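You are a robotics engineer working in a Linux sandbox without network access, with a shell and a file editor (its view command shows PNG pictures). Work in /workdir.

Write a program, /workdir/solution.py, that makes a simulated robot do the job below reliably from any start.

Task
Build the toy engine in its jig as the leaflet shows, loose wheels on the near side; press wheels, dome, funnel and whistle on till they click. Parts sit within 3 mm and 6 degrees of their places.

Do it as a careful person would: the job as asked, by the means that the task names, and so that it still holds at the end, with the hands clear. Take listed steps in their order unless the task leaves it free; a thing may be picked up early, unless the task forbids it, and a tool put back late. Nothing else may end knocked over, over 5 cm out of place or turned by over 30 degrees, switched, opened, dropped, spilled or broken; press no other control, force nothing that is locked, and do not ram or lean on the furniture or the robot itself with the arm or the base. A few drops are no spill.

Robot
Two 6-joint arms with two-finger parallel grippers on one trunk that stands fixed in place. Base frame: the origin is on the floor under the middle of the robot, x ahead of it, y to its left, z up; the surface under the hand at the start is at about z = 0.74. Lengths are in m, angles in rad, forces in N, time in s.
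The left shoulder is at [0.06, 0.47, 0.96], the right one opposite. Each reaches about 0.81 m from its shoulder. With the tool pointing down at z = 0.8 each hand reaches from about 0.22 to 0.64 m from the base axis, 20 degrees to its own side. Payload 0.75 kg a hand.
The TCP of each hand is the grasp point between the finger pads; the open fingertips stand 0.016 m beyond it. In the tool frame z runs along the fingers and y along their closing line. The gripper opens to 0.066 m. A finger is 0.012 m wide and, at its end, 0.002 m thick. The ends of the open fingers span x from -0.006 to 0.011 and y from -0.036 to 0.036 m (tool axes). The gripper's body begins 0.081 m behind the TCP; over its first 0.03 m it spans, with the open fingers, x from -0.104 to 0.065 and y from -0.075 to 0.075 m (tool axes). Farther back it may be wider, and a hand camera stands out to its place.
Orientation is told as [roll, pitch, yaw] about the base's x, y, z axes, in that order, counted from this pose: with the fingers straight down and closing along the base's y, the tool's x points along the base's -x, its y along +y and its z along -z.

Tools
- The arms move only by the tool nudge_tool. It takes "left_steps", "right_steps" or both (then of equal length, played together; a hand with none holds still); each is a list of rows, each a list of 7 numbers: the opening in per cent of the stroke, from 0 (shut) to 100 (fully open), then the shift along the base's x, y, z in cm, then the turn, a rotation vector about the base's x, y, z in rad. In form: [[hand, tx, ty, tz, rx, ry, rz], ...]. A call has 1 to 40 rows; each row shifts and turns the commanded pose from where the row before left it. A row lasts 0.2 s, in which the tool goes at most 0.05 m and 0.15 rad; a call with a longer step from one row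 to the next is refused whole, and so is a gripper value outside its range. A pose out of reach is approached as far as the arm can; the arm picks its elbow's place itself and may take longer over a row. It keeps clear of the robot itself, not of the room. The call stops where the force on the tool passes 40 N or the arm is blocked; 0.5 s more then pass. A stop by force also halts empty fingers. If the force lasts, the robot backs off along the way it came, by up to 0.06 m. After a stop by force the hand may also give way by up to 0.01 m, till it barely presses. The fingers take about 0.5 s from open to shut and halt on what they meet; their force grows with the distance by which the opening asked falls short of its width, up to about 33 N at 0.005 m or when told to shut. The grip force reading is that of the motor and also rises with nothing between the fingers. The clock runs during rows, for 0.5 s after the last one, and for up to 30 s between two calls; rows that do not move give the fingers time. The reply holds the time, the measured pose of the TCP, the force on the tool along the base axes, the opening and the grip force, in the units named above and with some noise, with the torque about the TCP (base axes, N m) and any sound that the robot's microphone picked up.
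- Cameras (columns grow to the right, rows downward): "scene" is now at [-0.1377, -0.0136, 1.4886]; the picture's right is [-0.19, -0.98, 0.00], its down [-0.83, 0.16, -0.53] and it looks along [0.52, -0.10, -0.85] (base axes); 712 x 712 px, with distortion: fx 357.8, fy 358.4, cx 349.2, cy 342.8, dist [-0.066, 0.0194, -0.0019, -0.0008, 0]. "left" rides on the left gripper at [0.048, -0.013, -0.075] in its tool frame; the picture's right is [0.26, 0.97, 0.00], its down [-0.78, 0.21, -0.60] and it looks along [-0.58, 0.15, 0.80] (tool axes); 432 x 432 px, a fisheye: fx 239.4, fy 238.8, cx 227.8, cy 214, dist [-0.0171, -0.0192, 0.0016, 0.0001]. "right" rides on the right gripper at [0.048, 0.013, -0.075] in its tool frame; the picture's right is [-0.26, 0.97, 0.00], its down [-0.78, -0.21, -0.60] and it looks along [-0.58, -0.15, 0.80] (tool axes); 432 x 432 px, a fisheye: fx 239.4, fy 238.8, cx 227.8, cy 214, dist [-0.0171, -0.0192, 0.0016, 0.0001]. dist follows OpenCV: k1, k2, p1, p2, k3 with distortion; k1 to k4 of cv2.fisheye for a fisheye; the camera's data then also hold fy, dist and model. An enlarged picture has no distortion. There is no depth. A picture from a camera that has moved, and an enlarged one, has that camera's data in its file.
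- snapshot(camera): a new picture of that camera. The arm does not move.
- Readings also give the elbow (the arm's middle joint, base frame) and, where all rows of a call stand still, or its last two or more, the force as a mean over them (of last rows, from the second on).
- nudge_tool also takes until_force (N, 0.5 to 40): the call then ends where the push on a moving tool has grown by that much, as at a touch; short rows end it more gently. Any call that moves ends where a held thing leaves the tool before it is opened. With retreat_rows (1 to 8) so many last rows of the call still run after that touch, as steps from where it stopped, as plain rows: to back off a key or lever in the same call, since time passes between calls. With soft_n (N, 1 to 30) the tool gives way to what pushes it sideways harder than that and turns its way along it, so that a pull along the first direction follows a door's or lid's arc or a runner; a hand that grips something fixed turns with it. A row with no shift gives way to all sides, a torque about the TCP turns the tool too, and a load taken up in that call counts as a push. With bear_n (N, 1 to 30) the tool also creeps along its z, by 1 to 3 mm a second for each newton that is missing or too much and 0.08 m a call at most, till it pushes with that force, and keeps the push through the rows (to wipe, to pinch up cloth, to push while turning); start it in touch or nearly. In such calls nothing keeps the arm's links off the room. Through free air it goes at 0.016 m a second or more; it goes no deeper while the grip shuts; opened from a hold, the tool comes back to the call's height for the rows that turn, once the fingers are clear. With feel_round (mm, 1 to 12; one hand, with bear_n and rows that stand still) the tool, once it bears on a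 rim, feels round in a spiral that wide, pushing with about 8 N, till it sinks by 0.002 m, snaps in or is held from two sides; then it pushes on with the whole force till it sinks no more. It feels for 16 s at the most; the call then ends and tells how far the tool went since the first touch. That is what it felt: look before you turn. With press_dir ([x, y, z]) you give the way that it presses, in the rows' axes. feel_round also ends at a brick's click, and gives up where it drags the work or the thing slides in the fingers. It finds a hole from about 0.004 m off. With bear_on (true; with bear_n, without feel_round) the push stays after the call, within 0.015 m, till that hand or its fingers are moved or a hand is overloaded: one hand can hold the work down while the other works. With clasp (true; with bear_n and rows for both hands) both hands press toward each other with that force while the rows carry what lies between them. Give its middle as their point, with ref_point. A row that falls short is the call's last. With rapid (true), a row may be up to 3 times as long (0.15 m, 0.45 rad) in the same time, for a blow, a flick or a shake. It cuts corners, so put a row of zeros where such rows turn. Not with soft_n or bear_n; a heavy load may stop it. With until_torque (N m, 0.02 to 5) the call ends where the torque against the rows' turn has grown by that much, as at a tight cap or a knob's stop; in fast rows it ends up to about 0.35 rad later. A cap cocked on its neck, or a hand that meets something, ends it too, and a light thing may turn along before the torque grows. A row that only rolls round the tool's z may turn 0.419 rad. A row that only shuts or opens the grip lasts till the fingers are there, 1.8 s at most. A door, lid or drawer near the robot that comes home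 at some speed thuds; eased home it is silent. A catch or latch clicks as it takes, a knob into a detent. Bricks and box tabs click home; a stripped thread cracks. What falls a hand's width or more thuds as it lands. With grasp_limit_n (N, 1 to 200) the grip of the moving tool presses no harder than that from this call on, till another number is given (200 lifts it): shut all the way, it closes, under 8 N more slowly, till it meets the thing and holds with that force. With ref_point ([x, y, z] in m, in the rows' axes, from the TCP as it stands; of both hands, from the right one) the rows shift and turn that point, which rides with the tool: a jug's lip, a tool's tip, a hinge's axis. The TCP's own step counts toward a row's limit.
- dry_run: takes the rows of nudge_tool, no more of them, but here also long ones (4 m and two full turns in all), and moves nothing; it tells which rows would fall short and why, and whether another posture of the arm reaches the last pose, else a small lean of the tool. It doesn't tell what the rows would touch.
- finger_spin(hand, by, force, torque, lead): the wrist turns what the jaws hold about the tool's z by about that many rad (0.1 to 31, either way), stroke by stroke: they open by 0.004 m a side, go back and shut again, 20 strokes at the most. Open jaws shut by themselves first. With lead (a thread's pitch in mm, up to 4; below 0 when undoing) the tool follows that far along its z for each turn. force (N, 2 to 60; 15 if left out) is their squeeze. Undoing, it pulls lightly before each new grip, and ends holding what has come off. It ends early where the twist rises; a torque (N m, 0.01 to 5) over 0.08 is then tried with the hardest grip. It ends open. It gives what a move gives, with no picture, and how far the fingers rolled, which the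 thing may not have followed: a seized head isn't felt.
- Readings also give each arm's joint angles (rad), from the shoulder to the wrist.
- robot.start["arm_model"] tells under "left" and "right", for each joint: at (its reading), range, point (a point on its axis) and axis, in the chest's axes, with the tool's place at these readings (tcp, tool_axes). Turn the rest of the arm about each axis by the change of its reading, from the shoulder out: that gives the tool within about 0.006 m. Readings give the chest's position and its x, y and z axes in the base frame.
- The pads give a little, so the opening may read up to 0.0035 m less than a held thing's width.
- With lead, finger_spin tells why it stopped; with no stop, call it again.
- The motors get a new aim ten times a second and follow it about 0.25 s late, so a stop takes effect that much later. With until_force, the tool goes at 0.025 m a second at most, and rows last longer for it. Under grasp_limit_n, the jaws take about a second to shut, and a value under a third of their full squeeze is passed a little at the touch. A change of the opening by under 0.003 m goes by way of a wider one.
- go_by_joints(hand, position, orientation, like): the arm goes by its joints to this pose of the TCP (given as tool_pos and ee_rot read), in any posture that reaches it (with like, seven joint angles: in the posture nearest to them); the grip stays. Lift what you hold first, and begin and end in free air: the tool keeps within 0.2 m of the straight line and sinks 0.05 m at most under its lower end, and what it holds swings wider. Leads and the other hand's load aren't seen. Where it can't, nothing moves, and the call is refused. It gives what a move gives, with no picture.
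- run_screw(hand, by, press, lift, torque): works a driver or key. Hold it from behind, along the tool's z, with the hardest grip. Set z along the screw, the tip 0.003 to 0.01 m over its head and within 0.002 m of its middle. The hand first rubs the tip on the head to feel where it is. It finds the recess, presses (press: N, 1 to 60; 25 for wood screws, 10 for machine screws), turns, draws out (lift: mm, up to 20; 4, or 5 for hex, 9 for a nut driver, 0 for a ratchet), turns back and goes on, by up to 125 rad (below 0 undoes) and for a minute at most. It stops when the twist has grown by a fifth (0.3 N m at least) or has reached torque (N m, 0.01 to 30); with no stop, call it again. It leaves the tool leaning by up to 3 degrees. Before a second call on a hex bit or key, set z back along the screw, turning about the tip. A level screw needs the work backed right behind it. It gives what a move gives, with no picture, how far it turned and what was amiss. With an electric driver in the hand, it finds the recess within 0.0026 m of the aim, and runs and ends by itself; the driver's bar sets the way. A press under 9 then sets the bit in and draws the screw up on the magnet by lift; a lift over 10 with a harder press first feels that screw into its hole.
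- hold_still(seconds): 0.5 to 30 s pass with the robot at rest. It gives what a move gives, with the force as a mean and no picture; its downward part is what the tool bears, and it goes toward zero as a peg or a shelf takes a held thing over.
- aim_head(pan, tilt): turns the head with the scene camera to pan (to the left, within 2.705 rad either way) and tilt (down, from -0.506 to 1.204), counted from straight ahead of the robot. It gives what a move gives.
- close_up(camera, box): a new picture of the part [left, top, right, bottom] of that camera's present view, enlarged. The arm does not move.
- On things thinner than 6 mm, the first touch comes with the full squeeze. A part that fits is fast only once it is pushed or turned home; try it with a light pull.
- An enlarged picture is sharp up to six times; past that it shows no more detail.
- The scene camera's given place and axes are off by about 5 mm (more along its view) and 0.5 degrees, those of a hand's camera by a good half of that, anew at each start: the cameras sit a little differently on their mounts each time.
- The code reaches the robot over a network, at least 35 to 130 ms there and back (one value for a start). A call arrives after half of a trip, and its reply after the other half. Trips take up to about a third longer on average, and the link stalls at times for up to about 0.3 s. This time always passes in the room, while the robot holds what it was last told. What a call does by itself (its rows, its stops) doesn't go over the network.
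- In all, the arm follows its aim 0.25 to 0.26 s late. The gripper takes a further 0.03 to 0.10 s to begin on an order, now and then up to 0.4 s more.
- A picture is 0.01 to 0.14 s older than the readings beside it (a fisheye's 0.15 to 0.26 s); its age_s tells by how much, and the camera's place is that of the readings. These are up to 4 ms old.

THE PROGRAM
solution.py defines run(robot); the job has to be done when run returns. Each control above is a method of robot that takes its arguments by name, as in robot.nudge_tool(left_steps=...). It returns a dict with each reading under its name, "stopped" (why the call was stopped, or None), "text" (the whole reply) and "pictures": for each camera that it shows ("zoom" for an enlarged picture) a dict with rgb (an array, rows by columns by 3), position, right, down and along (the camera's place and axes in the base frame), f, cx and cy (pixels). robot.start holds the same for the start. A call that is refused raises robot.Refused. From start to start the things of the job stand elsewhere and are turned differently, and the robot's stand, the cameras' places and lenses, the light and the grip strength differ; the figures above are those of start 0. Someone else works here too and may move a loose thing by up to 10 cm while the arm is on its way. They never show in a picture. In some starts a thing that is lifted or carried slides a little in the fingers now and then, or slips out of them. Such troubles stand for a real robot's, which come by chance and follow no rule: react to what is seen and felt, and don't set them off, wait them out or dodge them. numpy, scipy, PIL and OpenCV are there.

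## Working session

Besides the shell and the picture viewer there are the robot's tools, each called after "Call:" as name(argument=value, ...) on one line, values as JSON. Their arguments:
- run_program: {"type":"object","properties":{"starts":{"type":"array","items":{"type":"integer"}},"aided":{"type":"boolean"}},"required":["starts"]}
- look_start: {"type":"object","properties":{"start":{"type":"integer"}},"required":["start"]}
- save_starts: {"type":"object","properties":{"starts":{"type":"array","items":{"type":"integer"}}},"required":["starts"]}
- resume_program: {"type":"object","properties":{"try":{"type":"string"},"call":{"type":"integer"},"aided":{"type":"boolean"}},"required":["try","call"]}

Start 0 reads:
clock: 0.0
left_tool_pos: [0.3426, 0.0831, 0.9853]
left_ee_rot: [0.014, 0.011, -0.005]
left_force: [0.0, -0.4, 0.0]
left_ft_torque: [0.01, -0.01, 0.01]
left_finger_gap: 0.0657
left_gripper_force: 0.0
left_joint angles: [0.939, 0.445, 0.0, 1.192, 0.0, 1.522, 0.935]
left_elbow: [0.1698, 0.3221, 1.206]
right_tool_pos: [0.4084, -0.2514, 1.02]
right_ee_rot: [-0.005, 0.014, 0.004]
right_force: [-1.0, -0.4, 0.2]
right_ft_torque: [0.0, -0.06, 0.01]
right_finger_gap: 0.0659
right_gripper_force: 0.0
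right_joint angles: [0.56, 0.19, 0.0, 1.459, 0.003, 1.506, 0.555]
right_elbow: [0.1596, -0.4094, 1.244]
chest position: [0.0, 0.0001, 0.96]
chest axes: [[1.0, -0.0002, 0.0], [0.0002, 1.0, 0.0], [0.0, 0.0, 1.0]]
head pan, tilt: [-0.194, 1.016]
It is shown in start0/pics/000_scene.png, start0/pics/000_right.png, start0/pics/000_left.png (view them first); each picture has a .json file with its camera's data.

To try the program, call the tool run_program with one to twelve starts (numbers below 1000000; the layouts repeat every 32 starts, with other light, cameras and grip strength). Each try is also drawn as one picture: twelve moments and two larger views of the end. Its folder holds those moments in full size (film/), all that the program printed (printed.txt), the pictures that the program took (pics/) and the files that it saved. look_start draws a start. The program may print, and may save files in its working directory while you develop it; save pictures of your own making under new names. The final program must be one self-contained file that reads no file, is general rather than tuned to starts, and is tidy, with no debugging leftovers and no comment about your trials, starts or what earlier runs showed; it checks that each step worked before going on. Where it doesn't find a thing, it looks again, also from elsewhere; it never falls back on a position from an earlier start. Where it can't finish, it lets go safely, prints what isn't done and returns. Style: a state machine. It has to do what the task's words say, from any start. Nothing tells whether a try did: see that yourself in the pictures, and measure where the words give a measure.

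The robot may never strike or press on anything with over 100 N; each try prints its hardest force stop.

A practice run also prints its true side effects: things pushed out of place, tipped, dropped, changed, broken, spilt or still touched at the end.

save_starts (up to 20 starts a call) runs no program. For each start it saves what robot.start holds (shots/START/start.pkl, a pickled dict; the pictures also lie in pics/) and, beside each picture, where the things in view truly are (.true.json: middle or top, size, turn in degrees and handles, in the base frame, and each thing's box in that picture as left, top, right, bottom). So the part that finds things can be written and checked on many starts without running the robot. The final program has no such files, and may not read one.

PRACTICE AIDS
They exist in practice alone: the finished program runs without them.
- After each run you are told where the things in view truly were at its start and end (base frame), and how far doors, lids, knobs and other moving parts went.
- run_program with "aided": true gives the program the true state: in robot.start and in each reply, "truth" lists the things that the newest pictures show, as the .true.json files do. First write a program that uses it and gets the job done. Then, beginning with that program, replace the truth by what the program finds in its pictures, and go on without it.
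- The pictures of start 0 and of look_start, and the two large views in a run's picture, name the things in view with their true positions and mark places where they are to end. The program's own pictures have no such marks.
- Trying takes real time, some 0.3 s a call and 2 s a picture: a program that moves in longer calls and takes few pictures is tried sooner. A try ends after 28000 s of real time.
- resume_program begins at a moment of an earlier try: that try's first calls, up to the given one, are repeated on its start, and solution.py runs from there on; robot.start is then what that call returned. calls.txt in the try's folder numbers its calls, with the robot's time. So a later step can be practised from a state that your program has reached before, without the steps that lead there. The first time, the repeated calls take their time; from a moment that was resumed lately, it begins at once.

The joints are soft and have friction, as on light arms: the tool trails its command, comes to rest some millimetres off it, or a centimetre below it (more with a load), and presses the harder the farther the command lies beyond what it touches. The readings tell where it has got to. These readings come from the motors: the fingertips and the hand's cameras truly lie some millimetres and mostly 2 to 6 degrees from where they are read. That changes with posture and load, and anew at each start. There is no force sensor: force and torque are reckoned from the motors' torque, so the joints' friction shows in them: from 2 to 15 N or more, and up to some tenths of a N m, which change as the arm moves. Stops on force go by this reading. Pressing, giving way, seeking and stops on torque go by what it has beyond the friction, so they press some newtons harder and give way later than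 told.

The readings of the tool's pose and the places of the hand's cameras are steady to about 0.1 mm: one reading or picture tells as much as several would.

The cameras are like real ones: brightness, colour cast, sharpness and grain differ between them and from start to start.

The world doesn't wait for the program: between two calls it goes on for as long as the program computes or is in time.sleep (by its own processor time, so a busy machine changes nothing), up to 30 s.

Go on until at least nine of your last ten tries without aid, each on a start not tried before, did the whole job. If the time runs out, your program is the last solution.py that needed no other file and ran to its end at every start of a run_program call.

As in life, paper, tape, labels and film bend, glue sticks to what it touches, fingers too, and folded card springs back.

```bash
cd /workdir && ls -laR . | head -50 && cat start0/pics/*.json && nproc && free -g && python3 -V && pip list 2>/dev/null
```

```text
.:
total 16
drwxr-xr-x  4 agent agent 4096 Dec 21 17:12 .
drwxr-xr-x 22 root  root  4096 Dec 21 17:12 ..
drwxr-xr-x  2 agent agent 4096 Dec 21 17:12 pics
drwxr-xr-x  3 agent agent 4096 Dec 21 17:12 start0

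./pics:
total 8
drwxr-xr-x 2 agent agent 4096 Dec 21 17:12 .
drwxr-xr-x 4 agent agent 4096 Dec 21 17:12 ..

./start0:
total 12
drwxr-xr-x 3 agent agent 4096 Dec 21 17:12 .
drwxr-xr-x 4 agent agent 4096 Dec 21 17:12 ..
drwxr-xr-x 2 agent agent 4096 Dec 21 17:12 pics

./start0/pics:
total 1132
drwxr-xr-x 2 agent agent   4096 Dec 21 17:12 .
drwxr-xr-x 3 agent agent   4096 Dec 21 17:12 ..
-rw-r--r-- 1 agent agent    272 Jan  1  1970 000_left.json
-rw-r--r-- 1 agent agent 264371 Jan  1  1970 000_left.png
-rw-r--r-- 1 agent agent    278 Jan  1  1970 000_right.json
-rw-r--r-- 1 agent agent 258878 Jan  1  1970 000_right.png
-rw-r--r-- 1 agent agent    280 Jan  1  1970 000_scene.json
-rw-r--r-- 1 agent agent 609009 Jan  1  1970 000_scene.png
{"position": [0.295, 0.0695, 1.0602], "right": [-0.2532, 0.9673, 0.0161], "down": [0.7826, 0.195, 0.5911], "along": [0.5687, 0.1623, -0.8064], "f": 239.4, "cx": 227.8, "cy": 214.0, "fy": 238.8, "dist": [-0.0171, -0.0192, 0.0016, 0.0001], "model": "fisheye", "age_s": 0.19}{"position": [0.3616, -0.2384, 1.0951], "right": [0.2512, 0.9679, -0.0081], "down": [0.7851, -0.1989, 0.5866], "along": [0.5662, -0.1536, -0.8098], "f": 239.4, "cx": 227.8, "cy": 214.0, "fy": 238.8, "dist": [-0.0171, -0.0192, 0.0016, 0.0001], "model": "fisheye", "age_s": 0.216}{"position": [-0.1377, -0.0136, 1.4886], "right": [-0.1926, -0.9813, 0.0], "down": [-0.8339, 0.1637, -0.5271], "along": [0.5173, -0.1015, -0.8498], "f": 357.8, "cx": 349.2, "cy": 342.8, "fy": 358.4, "dist": [-0.066, 0.0194, -0.0019, -0.0008, 0], "model": "radial", "age_s": 0.026}2
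               total        used        free      shared  buff/cache   available
Mem:               3           0           3           0           0           3
Swap:              0           0           0
Python 3.13.15
```

View /workdir/start0/pics/000_scene.png

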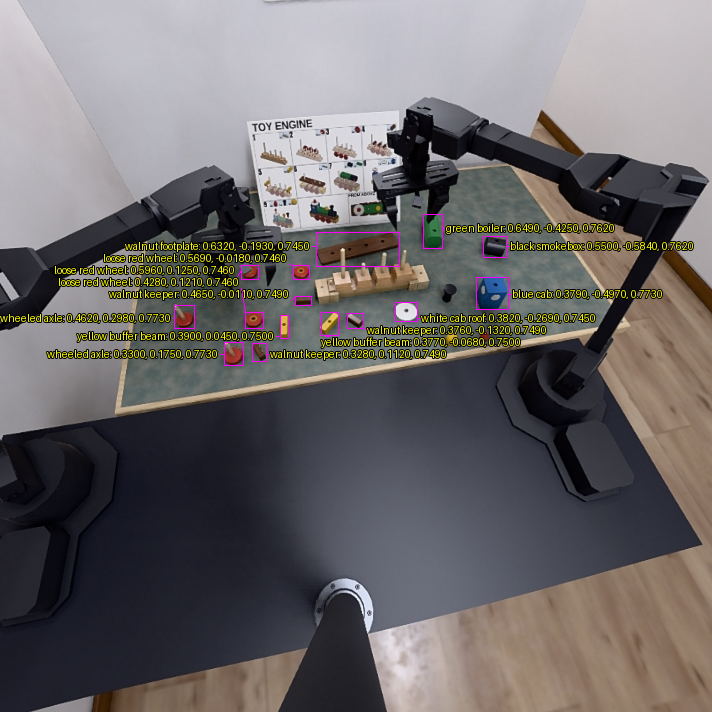

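View /workdir/start0/pics/000_right.png

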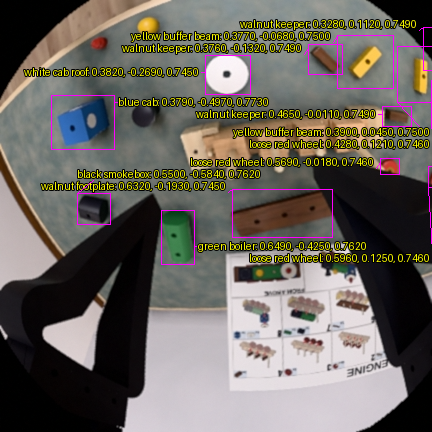

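View /workdir/start0/pics/000_left.png

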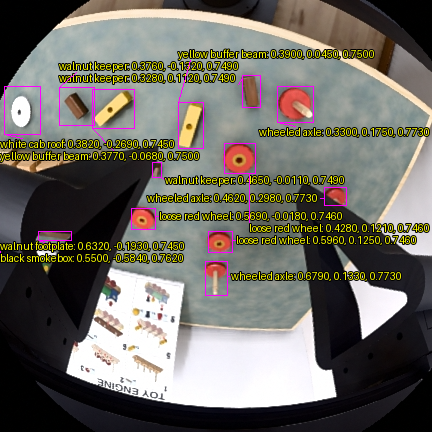

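Call:
save_starts(starts=[0,1,2,3,4,5,6,7,8,9,10,11,12,13,14,15])

```text
shots/0: start.pkl, pics/000_scene.true.json, pics/000_right.true.json, pics/000_left.true.json
shots/1: start.pkl, pics/000_scene.true.json, pics/000_right.true.json, pics/000_left.true.json
shots/2: start.pkl, pics/000_scene.true.json, pics/000_right.true.json, pics/000_left.true.json
shots/3: start.pkl, pics/000_scene.true.json, pics/000_right.true.json, pics/000_left.true.json
shots/4: start.pkl, pics/000_scene.true.json, pics/000_right.true.json, pics/000_left.true.json
shots/5: start.pkl, pics/000_scene.true.json, pics/000_right.true.json, pics/000_left.true.json
shots/6: start.pkl, pics/000_scene.true.json, pics/000_right.true.json, pics/000_left.true.json
shots/7: start.pkl, pics/000_scene.true.json, pics/000_right.true.json, pics/000_left.true.json
shots/8: start.pkl, pics/000_scene.true.json, pics/000_right.true.json, pics/000_left.true.json
shots/9: start.pkl, pics/000_scene.true.json, pics/000_right.true.json, pics/000_left.true.json
shots/10: start.pkl, pics/000_scene.true.json, pics/000_right.true.json, pics/000_left.true.json
shots/11: start.pkl, pics/000_scene.true.json, pics/000_right.true.json, pics/000_left.true.json
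shots/12: start.pkl, pics/000_scene.true.json, pics/000_right.true.json, pics/000_left.true.json
shots/13: start.pkl, pics/000_scene.true.json, pics/000_right.true.json, pics/000_left.true.json
shots/14: start.pkl, pics/000_scene.true.json, pics/000_right.true.json, pics/000_left.true.json
shots/15: start.pkl, pics/000_scene.true.json, pics/000_right.true.json, pics/000_left.true.json
```

```bash
cd /workdir && cat > solution.py <<'EOF'
import numpy as np, pickle
from PIL import Image
def run(robot):
    s = robot.start
    print({k:v for k,v in s.items() if k not in ('pictures',)})
    r = robot.nudge_tool(left_steps=[[100,-1,4,2,0,0,0]]*6, right_steps=[[100,-2,-4,1,0,0,0]]*6)
    print(r['text'])
    print(r.keys(), r['pictures'].keys())
    r = robot.snapshot(camera='scene')
    for b in ([240,100,410,240],[245,115,335,205],[320,110,410,200],[250,160,340,250],[320,150,410,240],[305,225,435,335]):
        r = robot.close_up(camera='scene', box=b)
        print(r['text'])
        print({k:(v if k!='rgb' else v.shape) for k,v in r['pictures']['zoom'].items()})
EOF
```

```text
(no output)
```

Call:
run_program(starts=[0], aided=true)

```text
start 0: the program ran to its end; ended at 3 s after 8 calls; force stops 0; side effects: none; picture: runs/002_start0/film.png
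truly, at the start (base frame, m): wheeled axle middle [0.33, 0.175, 0.773], turned 126.0 degrees; walnut keeper middle [0.328, 0.112, 0.749], turned 113.0 degrees; wheeled axle middle [0.679, 0.133, 0.773], turned 136.0 degrees; walnut keeper middle [0.465, -0.011, 0.749], turned -7.0 degrees; wheeled axle middle [0.462, 0.298, 0.773], turned -92.0 degrees; walnut keeper middle [0.376, -0.132, 0.749], turned 131.0 degrees; yellow buffer beam middle [0.377, -0.068, 0.75], turned 43.0 degrees; yellow buffer beam middle [0.39, 0.045, 0.75], turned 83.0 degrees; walnut footplate middle [0.632, -0.193, 0.745], turned -82.0 degrees; green boiler middle [0.649, -0.425, 0.762], turned 168.0 degrees; black smokebox middle [0.55, -0.584, 0.762], turned 65.0 degrees; blue cab middle [0.379, -0.497, 0.773], turned 81.0 degrees; white cab roof middle [0.382, -0.269, 0.745], turned 114.0 degrees; loose red wheel middle [0.569, -0.018, 0.746], turned 91.0 degrees; loose red wheel middle [0.428, 0.121, 0.746], turned 128.0 degrees; loose red wheel middle [0.596, 0.125, 0.746], turned -84.0 degrees
truly, at the end (base frame, m): wheeled axle middle [0.33, 0.175, 0.773], turned 126.0 degrees; walnut keeper middle [0.328, 0.112, 0.749], turned 113.0 degrees; wheeled axle middle [0.679, 0.133, 0.773], turned 136.0 degrees; walnut keeper middle [0.465, -0.011, 0.749], turned -7.0 degrees; wheeled axle middle [0.462, 0.298, 0.773], turned -92.0 degrees; walnut keeper middle [0.376, -0.132, 0.749], turned 131.0 degrees; yellow buffer beam middle [0.377, -0.068, 0.75], turned 43.0 degrees; yellow buffer beam middle [0.39, 0.045, 0.75], turned 83.0 degrees; walnut footplate middle [0.632, -0.193, 0.745], turned -82.0 degrees; green boiler middle [0.649, -0.425, 0.762], turned 168.0 degrees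; black smokebox middle [0.55, -0.584, 0.762], turned 65.0 degrees; blue cab middle [0.379, -0.497, 0.773], turned 81.0 degrees; white cab roof middle [0.382, -0.269, 0.745], turned 114.0 degrees; loose red wheel middle [0.569, -0.018, 0.746], turned 91.0 degrees; loose red wheel middle [0.428, 0.121, 0.746], turned 128.0 degrees; loose red wheel middle [0.596, 0.125, 0.746], turned -84.0 degrees
142, -2.967]
chest position: [0.0, 0.0001, 0.96]
chest axes: [[1.0, 0.0, 0.0], [0.0, 1.0, 0.0], [0.0, 0.0, 1.0]]
head pan, tilt: [-0.194, 1.016]
dict_keys(['stopped', 'text', 'clock', 'left_tool_pos', 'left_ee_rot', 'left_force', 'left_ft_torque', 'left_finger_gap', 'left_gripper_force', 'left_joint angles', 'left_elbow', 'right_tool_pos', 'right_ee_rot', 'right_force', 'right_ft_torque', 'right_finger_gap', 'right_gripper_force', 'right_joint angles', 'right_elbow', "left joints allow a turn about the tool's z of", "right joints allow a turn about the tool's z of", 'chest position', 'chest axes', 'head pan, tilt', 'truth', 'pictures']) dict_keys([])
4.07 times; it has an f, cx and cy of its own
{'position': array([-0.1377, -0.0136,  1.4886]), 'right': array([-0.1924, -0.9813,  0.    ]), 'down': array([-0.8339,  0.1635, -0.5271]), 'along': array([ 0.5173, -0.1014, -0.8498]), 'f': 1456.6, 'cx': 456.9, 'cy': 1072.8, 'age_s': 0.043, 'rgb': (712, 712, 3)}
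7.53 times; it has an f, cx and cy of its own
{'position': array([-0.1377, -0.0136,  1.4886]), 'right': array([-0.1924, -0.9813,  0.    ]), 'down': array([-0.8339,  0.1635, -0.5271]), 'along': array([ 0.5173, -0.1014, -0.8498]), 'f': 2695.2, 'cx': 811.8, 'cy': 1755.9, 'age_s': 0.036, 'rgb': (712, 712, 3)}
7.55 times; it has an f, cx and cy of its own
{'position': array([-0.1377, -0.0136,  1.4886]), 'right': array([-0.1924, -0.9813,  0.    ]), 'down': array([-0.8339,  0.1635, -0.5271]), 'along': array([ 0.5173, -0.1014, -0.8498]), 'f': 2702.9, 'cx': 232.4, 'cy': 1797.5, 'age_s': 0.043, 'rgb': (712, 712, 3)}
7.68 times; it has an f, cx and cy of its own
{'position': array([-0.1377, -0.0136,  1.4886]), 'right': array([-0.1924, -0.9813,  0.    ]), 'down': array([-0.8339,  0.1635, -0.5271]), 'along': array([ 0.5173, -0.1014, -0.8498]), 'f': 2747.3, 'cx': 779.0, 'cy': 1425.3, 'age_s': 0.049, 'rgb': (712, 712, 3)}
7.68 times; it has an f, cx and cy of its own
{'position': array([-0.1377, -0.0136,  1.4886]), 'right': array([-0.1924, -0.9813,  0.    ]), 'down': array([-0.8339,  0.1635, -0.5271]), 'along': array([ 0.5173, -0.1014, -0.8498]), 'f': 2747.3, 'cx': 231.4, 'cy': 1503.0, 'age_s': 0.022, 'rgb': (712, 712, 3)}
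5.43 times; it has an f, cx and cy of its own
{'position': array([-0.1377, -0.0136,  1.4886]), 'right': array([-0.1924, -0.9813,  0.    ]), 'down': array([-0.8339,  0.1635, -0.5271]), 'along': array([ 0.5173, -0.1014, -0.8498]), 'f': 1942.2, 'cx': 241.2, 'cy': 699.0, 'age_s': 0.039, 'rgb': (712, 712, 3)}
```

```bash
cd /workdir && ls -R runs | head -60; cat runs/002_start0/printed.txt; cat runs/002_start0/calls.txt; cat shots/0/pics/000_scene.true.json; python3 -c "import numpy, scipy, cv2, PIL; print(numpy.__version__, scipy.__version__, cv2.__version__, PIL.__version__)"; python3 -c "import matplotlib"; which gcc
```

```text
runs:
002_start0

runs/002_start0:
calls.txt
film
film.png
pics
printed.txt
solution.py

runs/002_start0/film:
00_0s.png
01_0s.png
02_0s.png
03_2s.png
04_2s.png
05_2s.png
06_2s.png
07_2s.png
08_2s.png
09_3s.png
10_3s.png
11_3s.png

runs/002_start0/pics:
000_left.json
000_left.png
000_right.json
000_right.png
000_scene.json
000_scene.png
002_scene.json
002_scene.png
003_zoom.json
003_zoom.png
004_zoom.json
004_zoom.png
005_zoom.json
005_zoom.png
006_zoom.json
006_zoom.png
007_zoom.json
007_zoom.png
008_zoom.json
008_zoom.png
{'stopped': None, 'text': 'clock: 0.0\nleft_tool_pos: [0.3426, 0.0831, 0.9853]\nleft_ee_rot: [0.014, 0.011, -0.005]\nleft_force: [0.0, -0.4, 0.0]\nleft_ft_torque: [0.01, -0.01, 0.01]\nleft_finger_gap: 0.0657\nleft_gripper_force: 0.0\nleft_joint angles: [0.939, 0.445, 0.0, 1.192, 0.0, 1.522, 0.935]\nleft_elbow: [0.1698, 0.3221, 1.206]\nright_tool_pos: [0.4084, -0.2514, 1.02]\nright_ee_rot: [-0.005, 0.014, 0.004]\nright_force: [-1.0, -0.4, 0.2]\nright_ft_torque: [0.0, -0.06, 0.01]\nright_finger_gap: 0.0659\nright_gripper_force: 0.0\nright_joint angles: [0.56, 0.19, 0.0, 1.459, 0.003, 1.506, 0.555]\nright_elbow: [0.1596, -0.4094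, 1.244]\nchest position: [0.0, 0.0001, 0.96]\nchest axes: [[1.0, -0.0002, 0.0], [0.0002, 1.0, 0.0], [0.0, 0.0, 1.0]]\nhead pan, tilt: [-0.194, 1.016]', 'clock': 0.0, 'left_tool_pos': [0.3426, 0.0831, 0.9853], 'left_ee_rot': [0.014, 0.011, -0.005], 'left_force': [0.0, -0.4, 0.0], 'left_ft_torque': [0.01, -0.01, 0.01], 'left_finger_gap': 0.0657, 'left_gripper_force': 0.0, 'left_joint angles': [0.939, 0.445, 0.0, 1.192, 0.0, 1.522, 0.935], 'left_elbow': [0.1698, 0.3221, 1.206], 'right_tool_pos': [0.4084, -0.2514, 1.02], 'right_ee_rot': [-0.005, 0.014, 0.004], 'right_force': [-1.0, -0.4, 0.2], 'right_ft_torque': [0.0, -0.06, 0.01], 'right_finger_gap': 0.0659, 'right_gripper_force': 0.0, 'right_joint angles': [0.56, 0.19, 0.0, 1.459, 0.003, 1.506, 0.555], 'right_elbow': [0.1596, -0.4094, 1.244], 'chest position': [0.0, 0.0001, 0.96], 'chest axes': [[1.0, -0.0002, 0.0], [0.0002, 1.0, 0.0], [0.0, 0.0, 1.0]], 'head pan, tilt': [-0.194, 1.016], 'truth': [{'name': 'wheeled axle', 'centre': [0.33, 0.175, 0.773], 'size': [0.044, 0.044, 0.066], 'yaw': 126.0, 'tilt': 0, 'foot_top_z': [0.74, 0.806]}, {'name': 'walnut keeper', 'centre': [0.328, 0.112, 0.749], 'size': [0.015, 0.04, 0.019], 'yaw': 113.0, 'tilt': 0, 'foot_top_z': [0.74, 0.759]}, {'name': 'wheeled axle', 'centre': [0.679, 0.133, 0.773], 'size': [0.044, 0.044, 0.066], 'yaw': 136.0, 'tilt': 0, 'foot_top_z': [0.74, 0.806]}, {'name': 'walnut keeper', 'centre': [0.465, -0.011, 0.749], 'size': [0.015, 0.04, 0.019], 'yaw': -7.0, 'tilt': 0, 'foot_top_z': [0.74, 0.759]}, {'name': 'wheeled axle', 'centre': [0.462, 0.298, 0.773], 'size': [0.044, 0.044, 0.066], 'yaw': -92.0, 'tilt': 0, 'foot_top_z': [0.74, 0.806]}, {'name': 'walnut keeper', 'centre': [0.376, -0.132, 0.749], 'size': [0.015, 0.04, 0.019], 'yaw': 131.0, 'tilt': 0, 'foot_top_z':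 [0.74, 0.759]}, {'name': 'yellow buffer beam', 'centre': [0.377, -0.068, 0.75], 'size': [0.016, 0.058, 0.02], 'yaw': 43.0, 'tilt': 0, 'foot_top_z': [0.74, 0.76]}, {'name': 'yellow buffer beam', 'centre': [0.39, 0.045, 0.75], 'size': [0.016, 0.058, 0.02], 'yaw': 83.0, 'tilt': 0, 'foot_top_z': [0.74, 0.76]}, {'name': 'walnut footplate', 'centre': [0.632, -0.193, 0.745], 'size': [0.24, 0.058, 0.01], 'yaw': -82.0, 'tilt': 0, 'foot_top_z': [0.74, 0.75]}, {'name': 'green boiler', 'centre': [0.649, -0.425, 0.762], 'size': [0.102, 0.05, 0.044], 'yaw': 168.0, 'tilt': 0, 'foot_top_z': [0.74, 0.784]}, {'name': 'black smokebox', 'centre': [0.55, -0.584, 0.762], 'size': [0.052, 0.05, 0.044], 'yaw': 65.0, 'tilt': 0, 'foot_top_z': [0.74, 0.784]}, {'name': 'blue cab', 'centre': [0.379, -0.497, 0.773], 'size': [0.052, 0.052, 0.066], 'yaw': 81.0, 'tilt': 0, 'foot_top_z': [0.74, 0.806]}, {'name': 'white cab roof', 'centre': [0.382, -0.269, 0.745], 'size': [0.058, 0.055, 0.01], 'yaw': 114.0, 'tilt': 0, 'foot_top_z': [0.74, 0.75]}, {'name': 'loose red wheel', 'centre': [0.569, -0.018, 0.746], 'size': [0.044, 0.042, 0.012], 'yaw': 91.0, 'tilt': 0, 'foot_top_z': [0.74, 0.752]}, {'name': 'loose red wheel', 'centre': [0.428, 0.121, 0.746], 'size': [0.044, 0.042, 0.012], 'yaw': 128.0, 'tilt': 0, 'foot_top_z': [0.74, 0.752]}, {'name': 'loose red wheel', 'centre': [0.596, 0.125, 0.746], 'size': [0.044, 0.042, 0.012], 'yaw': -84.0, 'tilt': 0, 'foot_top_z': [0.74, 0.752]}], 'arm_model': {'left': {'at': [0.93986, 0.44576, 0.00017, 1.19189, 0.00087, 1.52105, 0.93462], 'range': [[-3.05433, 3.05433], [-1.81514, 1.22173], [0.0, 0.0], [0.03491, 3.10669], [-3.05433, 3.05433], [-1.8326, 2.19911], [-3.05433, 3.05433]], 'point': [[0.06, 0.47, -0.048], [0.06, 0.47, 0.0], [0.06, 0.47, 0.0], [0.168, 0.3222, 0.245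], [0.2857, 0.161, 0.2316], [0.3446, 0.0805, 0.225], [0.3435, 0.0819, 0.1202]], 'axis': [[0.0, 0.0, -1.0], [0.8075, 0.5899, 0.0], [0.0, 0.0, 0.0], [0.8075, 0.5899, 0.0], [-0.5886, 0.8056, 0.0668], [0.8074, 0.59, -0.0008], [0.0108, -0.0134, 0.9999]], 'slides': [False, False, False, False, False, False, False], 'tcp': [0.3425, 0.0832, 0.0252], 'tool_axes': [[-0.9999, 0.0043, 0.0101], [0.0044, 0.9999, 0.0133], [-0.01, 0.0134, -0.9999]]}, 'right': {'at': [0.55938, 0.19007, 0.0, 1.45962, 0.00279, 1.50674, 0.55484], 'range': [[-3.05433, 3.05433], [-1.81514, 1.22173], [0.0, 0.0], [0.03491, 3.10669], [-3.05433, 3.05433], [-1.8326, 2.19911], [-3.05433, 3.05433]], 'point': [[0.06, -0.47, -0.0481], [0.06, -0.47, 0.0], [0.06, -0.47, 0.0], [0.1576, -0.4089, 0.2833], [0.3266, -0.3031, 0.2676], [0.4111, -0.2502, 0.2597], [0.4096, -0.2508, 0.155]], 'axis': [[0.0, 0.0, 1.0], [-0.5307, 0.8476, 0.0], [0.0, 0.0, 0.0], [-0.5307, 0.8476, 0.0], [0.8449, 0.529, -0.0788], [-0.5305, 0.8477, 0.0028], [-0.0141, -0.0055, -0.9999]], 'slides': [False, False, False, False, False, False, False], 'tcp': [0.4083, -0.2513, 0.06], 'tool_axes': [[-0.9999, -0.0035, 0.0133], [-0.0036, 1.0, -0.0054], [-0.0133, -0.0055, -0.9999]]}}}
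clock: 1.8
left_tool_pos: [0.2865, 0.3215, 1.1107]
left_ee_rot: [0.002, 0.005, -0.004]
left_force: [4.6, -2.7, 1.9]
left_ft_torque: [-0.06, -0.13, 0.04]
left_finger_gap: 0.0657
left_gripper_force: 0.1
left_joint angles: [0.579, -0.276, 0.0, 1.695, 0.002, 1.73, 0.576]
left_elbow: [0.0387, 0.4825, 1.2649]
right_tool_pos: [0.2938, -0.4895, 1.082]
right_ee_rot: [0.005, 0.009, 0.002]
right_force: [4.6, -0.1, 2.0]
right_ft_torque: [0.0, -0.21, -0.04]
right_finger_gap: 0.0659
right_gripper_force: 0.0
right_joint angles: [-0.087, -0.401, 0.0, 1.899, 0.003, 1.655, -0.089]
right_elbow: [-0.0016, -0.4625, 1.2605]
left joints allow a turn about the tool's z of: [3.491, -2.443]
right joints allow a turn about the tool's z of: [3.142, -2.967]
chest position: [0.0, 0.0001, 0.96]
chest axes: [[1.0, 0.0, 0.0], [0.0, 1.0, 0.0], [0.0, 0.0, 1.0]]
head pan, tilt: [-0.194, 1.016]
dict_keys(['stopped', 'text', 'clock', 'left_tool_pos', 'left_ee_rot', 'left_force', 'left_ft_torque', 'left_finger_gap', 'left_gripper_force', 'left_joint angles', 'left_elbow', 'right_tool_pos', 'right_ee_rot', 'right_force', 'right_ft_torque', 'right_finger_gap', 'right_gripper_force', 'right_joint angles', 'right_elbow', "left joints allow a turn about the tool's z of", "right joints allow a turn about the tool's z of", 'chest position', 'chest axes', 'head pan, tilt', 'truth', 'pictures']) dict_keys([])
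4.07 times; it has an f, cx and cy of its own
{'position': array([-0.1377, -0.0136,  1.4886]), 'right': array([-0.1924, -0.9813,  0.    ]), 'down': array([-0.8339,  0.1635, -0.5271]), 'along': array([ 0.5173, -0.1014, -0.8498]), 'f': 1456.6, 'cx': 456.9, 'cy': 1072.8, 'age_s': 0.043, 'rgb': (712, 712, 3)}
7.53 times; it has an f, cx and cy of its own
{'position': array([-0.1377, -0.0136,  1.4886]), 'right': array([-0.1924, -0.9813,  0.    ]), 'down': array([-0.8339,  0.1635, -0.5271]), 'along': array([ 0.5173, -0.1014, -0.8498]), 'f': 2695.2, 'cx': 811.8, 'cy': 1755.9, 'age_s': 0.036, 'rgb': (712, 712, 3)}
7.55 times; it has an f, cx and cy of its own
{'position': array([-0.1377, -0.0136,  1.4886]), 'right': array([-0.1924, -0.9813,  0.    ]), 'down': array([-0.8339,  0.1635, -0.5271]), 'along': array([ 0.5173, -0.1014, -0.8498]), 'f': 2702.9, 'cx': 232.4, 'cy': 1797.5, 'age_s': 0.043, 'rgb': (712, 712, 3)}
7.68 times; it has an f, cx and cy of its own
{'position': array([-0.1377, -0.0136,  1.4886]), 'right': array([-0.1924, -0.9813,  0.    ]), 'down': array([-0.8339,  0.1635, -0.5271]), 'along': array([ 0.5173, -0.1014, -0.8498]), 'f': 2747.3, 'cx': 779.0, 'cy': 1425.3, 'age_s': 0.049, 'rgb': (712, 712, 3)}
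7.68 times; it has an f, cx and cy of its own
{'position': array([-0.1377, -0.0136,  1.4886]), 'right': array([-0.1924, -0.9813,  0.    ]), 'down': array([-0.8339,  0.1635, -0.5271]), 'along': array([ 0.5173, -0.1014, -0.8498]), 'f': 2747.3, 'cx': 231.4, 'cy': 1503.0, 'age_s': 0.022, 'rgb': (712, 712, 3)}
5.43 times; it has an f, cx and cy of its own
{'position': array([-0.1377, -0.0136,  1.4886]), 'right': array([-0.1924, -0.9813,  0.    ]), 'down': array([-0.8339,  0.1635, -0.5271]), 'along': array([ 0.5173, -0.1014, -0.8498]), 'f': 1942.2, 'cx': 241.2, 'cy': 699.0, 'age_s': 0.039, 'rgb': (712, 712, 3)}
1 1.8 s nudge_tool
2 2.0 s snapshot
3 2.1 s close_up
4 2.3 s close_up
5 2.4 s close_up
6 2.6 s close_up
7 2.7 s close_up
8 2.9 s close_up
{"time_s": 0.0, "things": [{"name": "wheeled axle", "centre": [0.33, 0.175, 0.773], "size": [0.044, 0.044, 0.066], "yaw": 126.0, "tilt": 0, "foot_top_z": [0.74, 0.806], "box": [224, 342, 243, 365]}, {"name": "walnut keeper", "centre": [0.328, 0.112, 0.749], "size": [0.015, 0.04, 0.019], "yaw": 113.0, "tilt": 0, "foot_top_z": [0.74, 0.759], "box": [252, 343, 266, 361]}, {"name": "wheeled axle", "centre": [0.679, 0.133, 0.773], "size": [0.044, 0.044, 0.066], "yaw": 136.0, "tilt": 0, "foot_top_z": [0.74, 0.806]}, {"name": "walnut keeper", "centre": [0.465, -0.011, 0.749], "size": [0.015, 0.04, 0.019], "yaw": -7.0, "tilt": 0, "foot_top_z": [0.74, 0.759], "box": [295, 296, 311, 305]}, {"name": "wheeled axle", "centre": [0.462, 0.298, 0.773], "size": [0.044, 0.044, 0.066], "yaw": -92.0, "tilt": 0, "foot_top_z": [0.74, 0.806], "box": [174, 305, 194, 328]}, {"name": "walnut keeper", "centre": [0.376, -0.132, 0.749], "size": [0.015, 0.04, 0.019], "yaw": 131.0, "tilt": 0, "foot_top_z": [0.74, 0.759], "box": [347, 313, 363, 328]}, {"name": "yellow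 buffer beam", "centre": [0.377, -0.068, 0.75], "size": [0.016, 0.058, 0.02], "yaw": 43.0, "tilt": 0, "foot_top_z": [0.74, 0.76], "box": [321, 312, 338, 335]}, {"name": "yellow buffer beam", "centre": [0.39, 0.045, 0.75], "size": [0.016, 0.058, 0.02], "yaw": 83.0, "tilt": 0, "foot_top_z": [0.74, 0.76], "box": [280, 315, 288, 338]}, {"name": "walnut footplate", "centre": [0.632, -0.193, 0.745], "size": [0.24, 0.058, 0.01], "yaw": -82.0, "tilt": 0, "foot_top_z": [0.74, 0.75], "box": [316, 232, 399, 266]}, {"name": "green boiler", "centre": [0.649, -0.425, 0.762], "size": [0.102, 0.05, 0.044], "yaw": 168.0, "tilt": 0, "foot_top_z": [0.74, 0.784], "box": [423, 214, 442, 248]}, {"name": "black smokebox", "centre": [0.55, -0.584, 0.762], "size": [0.052, 0.05, 0.044], "yaw": 65.0, "tilt": 0, "foot_top_z": [0.74, 0.784], "box": [483, 236, 506, 257]}, {"name": "blue cab", "centre": [0.379, -0.497, 0.773], "size": [0.052, 0.052, 0.066], "yaw": 81.0, "tilt": 0, "foot_top_z": [0.74, 0.806], "box": [476, 277, 508, 309]}, {"name": "white cab roof", "centre": [0.382, -0.269, 0.745], "size": [0.058, 0.055, 0.01], "yaw": 114.0, "tilt": 0, "foot_top_z": [0.74, 0.75], "box": [395, 302, 417, 321]}, {"name": "loose red wheel", "centre": [0.569, -0.018, 0.746], "size": [0.044, 0.042, 0.012], "yaw": 91.0, "tilt": 0, "foot_top_z": [0.74, 0.752], "box": [293, 265, 309, 279]}, {"name": "loose red wheel", "centre": [0.428, 0.121, 0.746], "size": [0.044, 0.042, 0.012], "yaw": 128.0, "tilt": 0, "foot_top_z": [0.74, 0.752], "box": [245, 312, 263, 328]}, {"name": "loose red wheel", "centre": [0.596, 0.125, 0.746], "size": [0.044, 0.042, 0.012], "yaw": -84.0, "tilt": 0, "foot_top_z": [0.74, 0.752], "box": [241, 265, 258, 279]}]}2.3.5 1.16.1 4.12.0 12.3.0Traceback (most recent call last):
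  File "<string>", line 1, in <module>
    import matplotlib
ModuleNotFoundError: No module named 'matplotlib'
which: no gcc in (/usr/local/sbin:/usr/local/bin:/usr/sbin:/usr/bin:/sbin:/bin)
```

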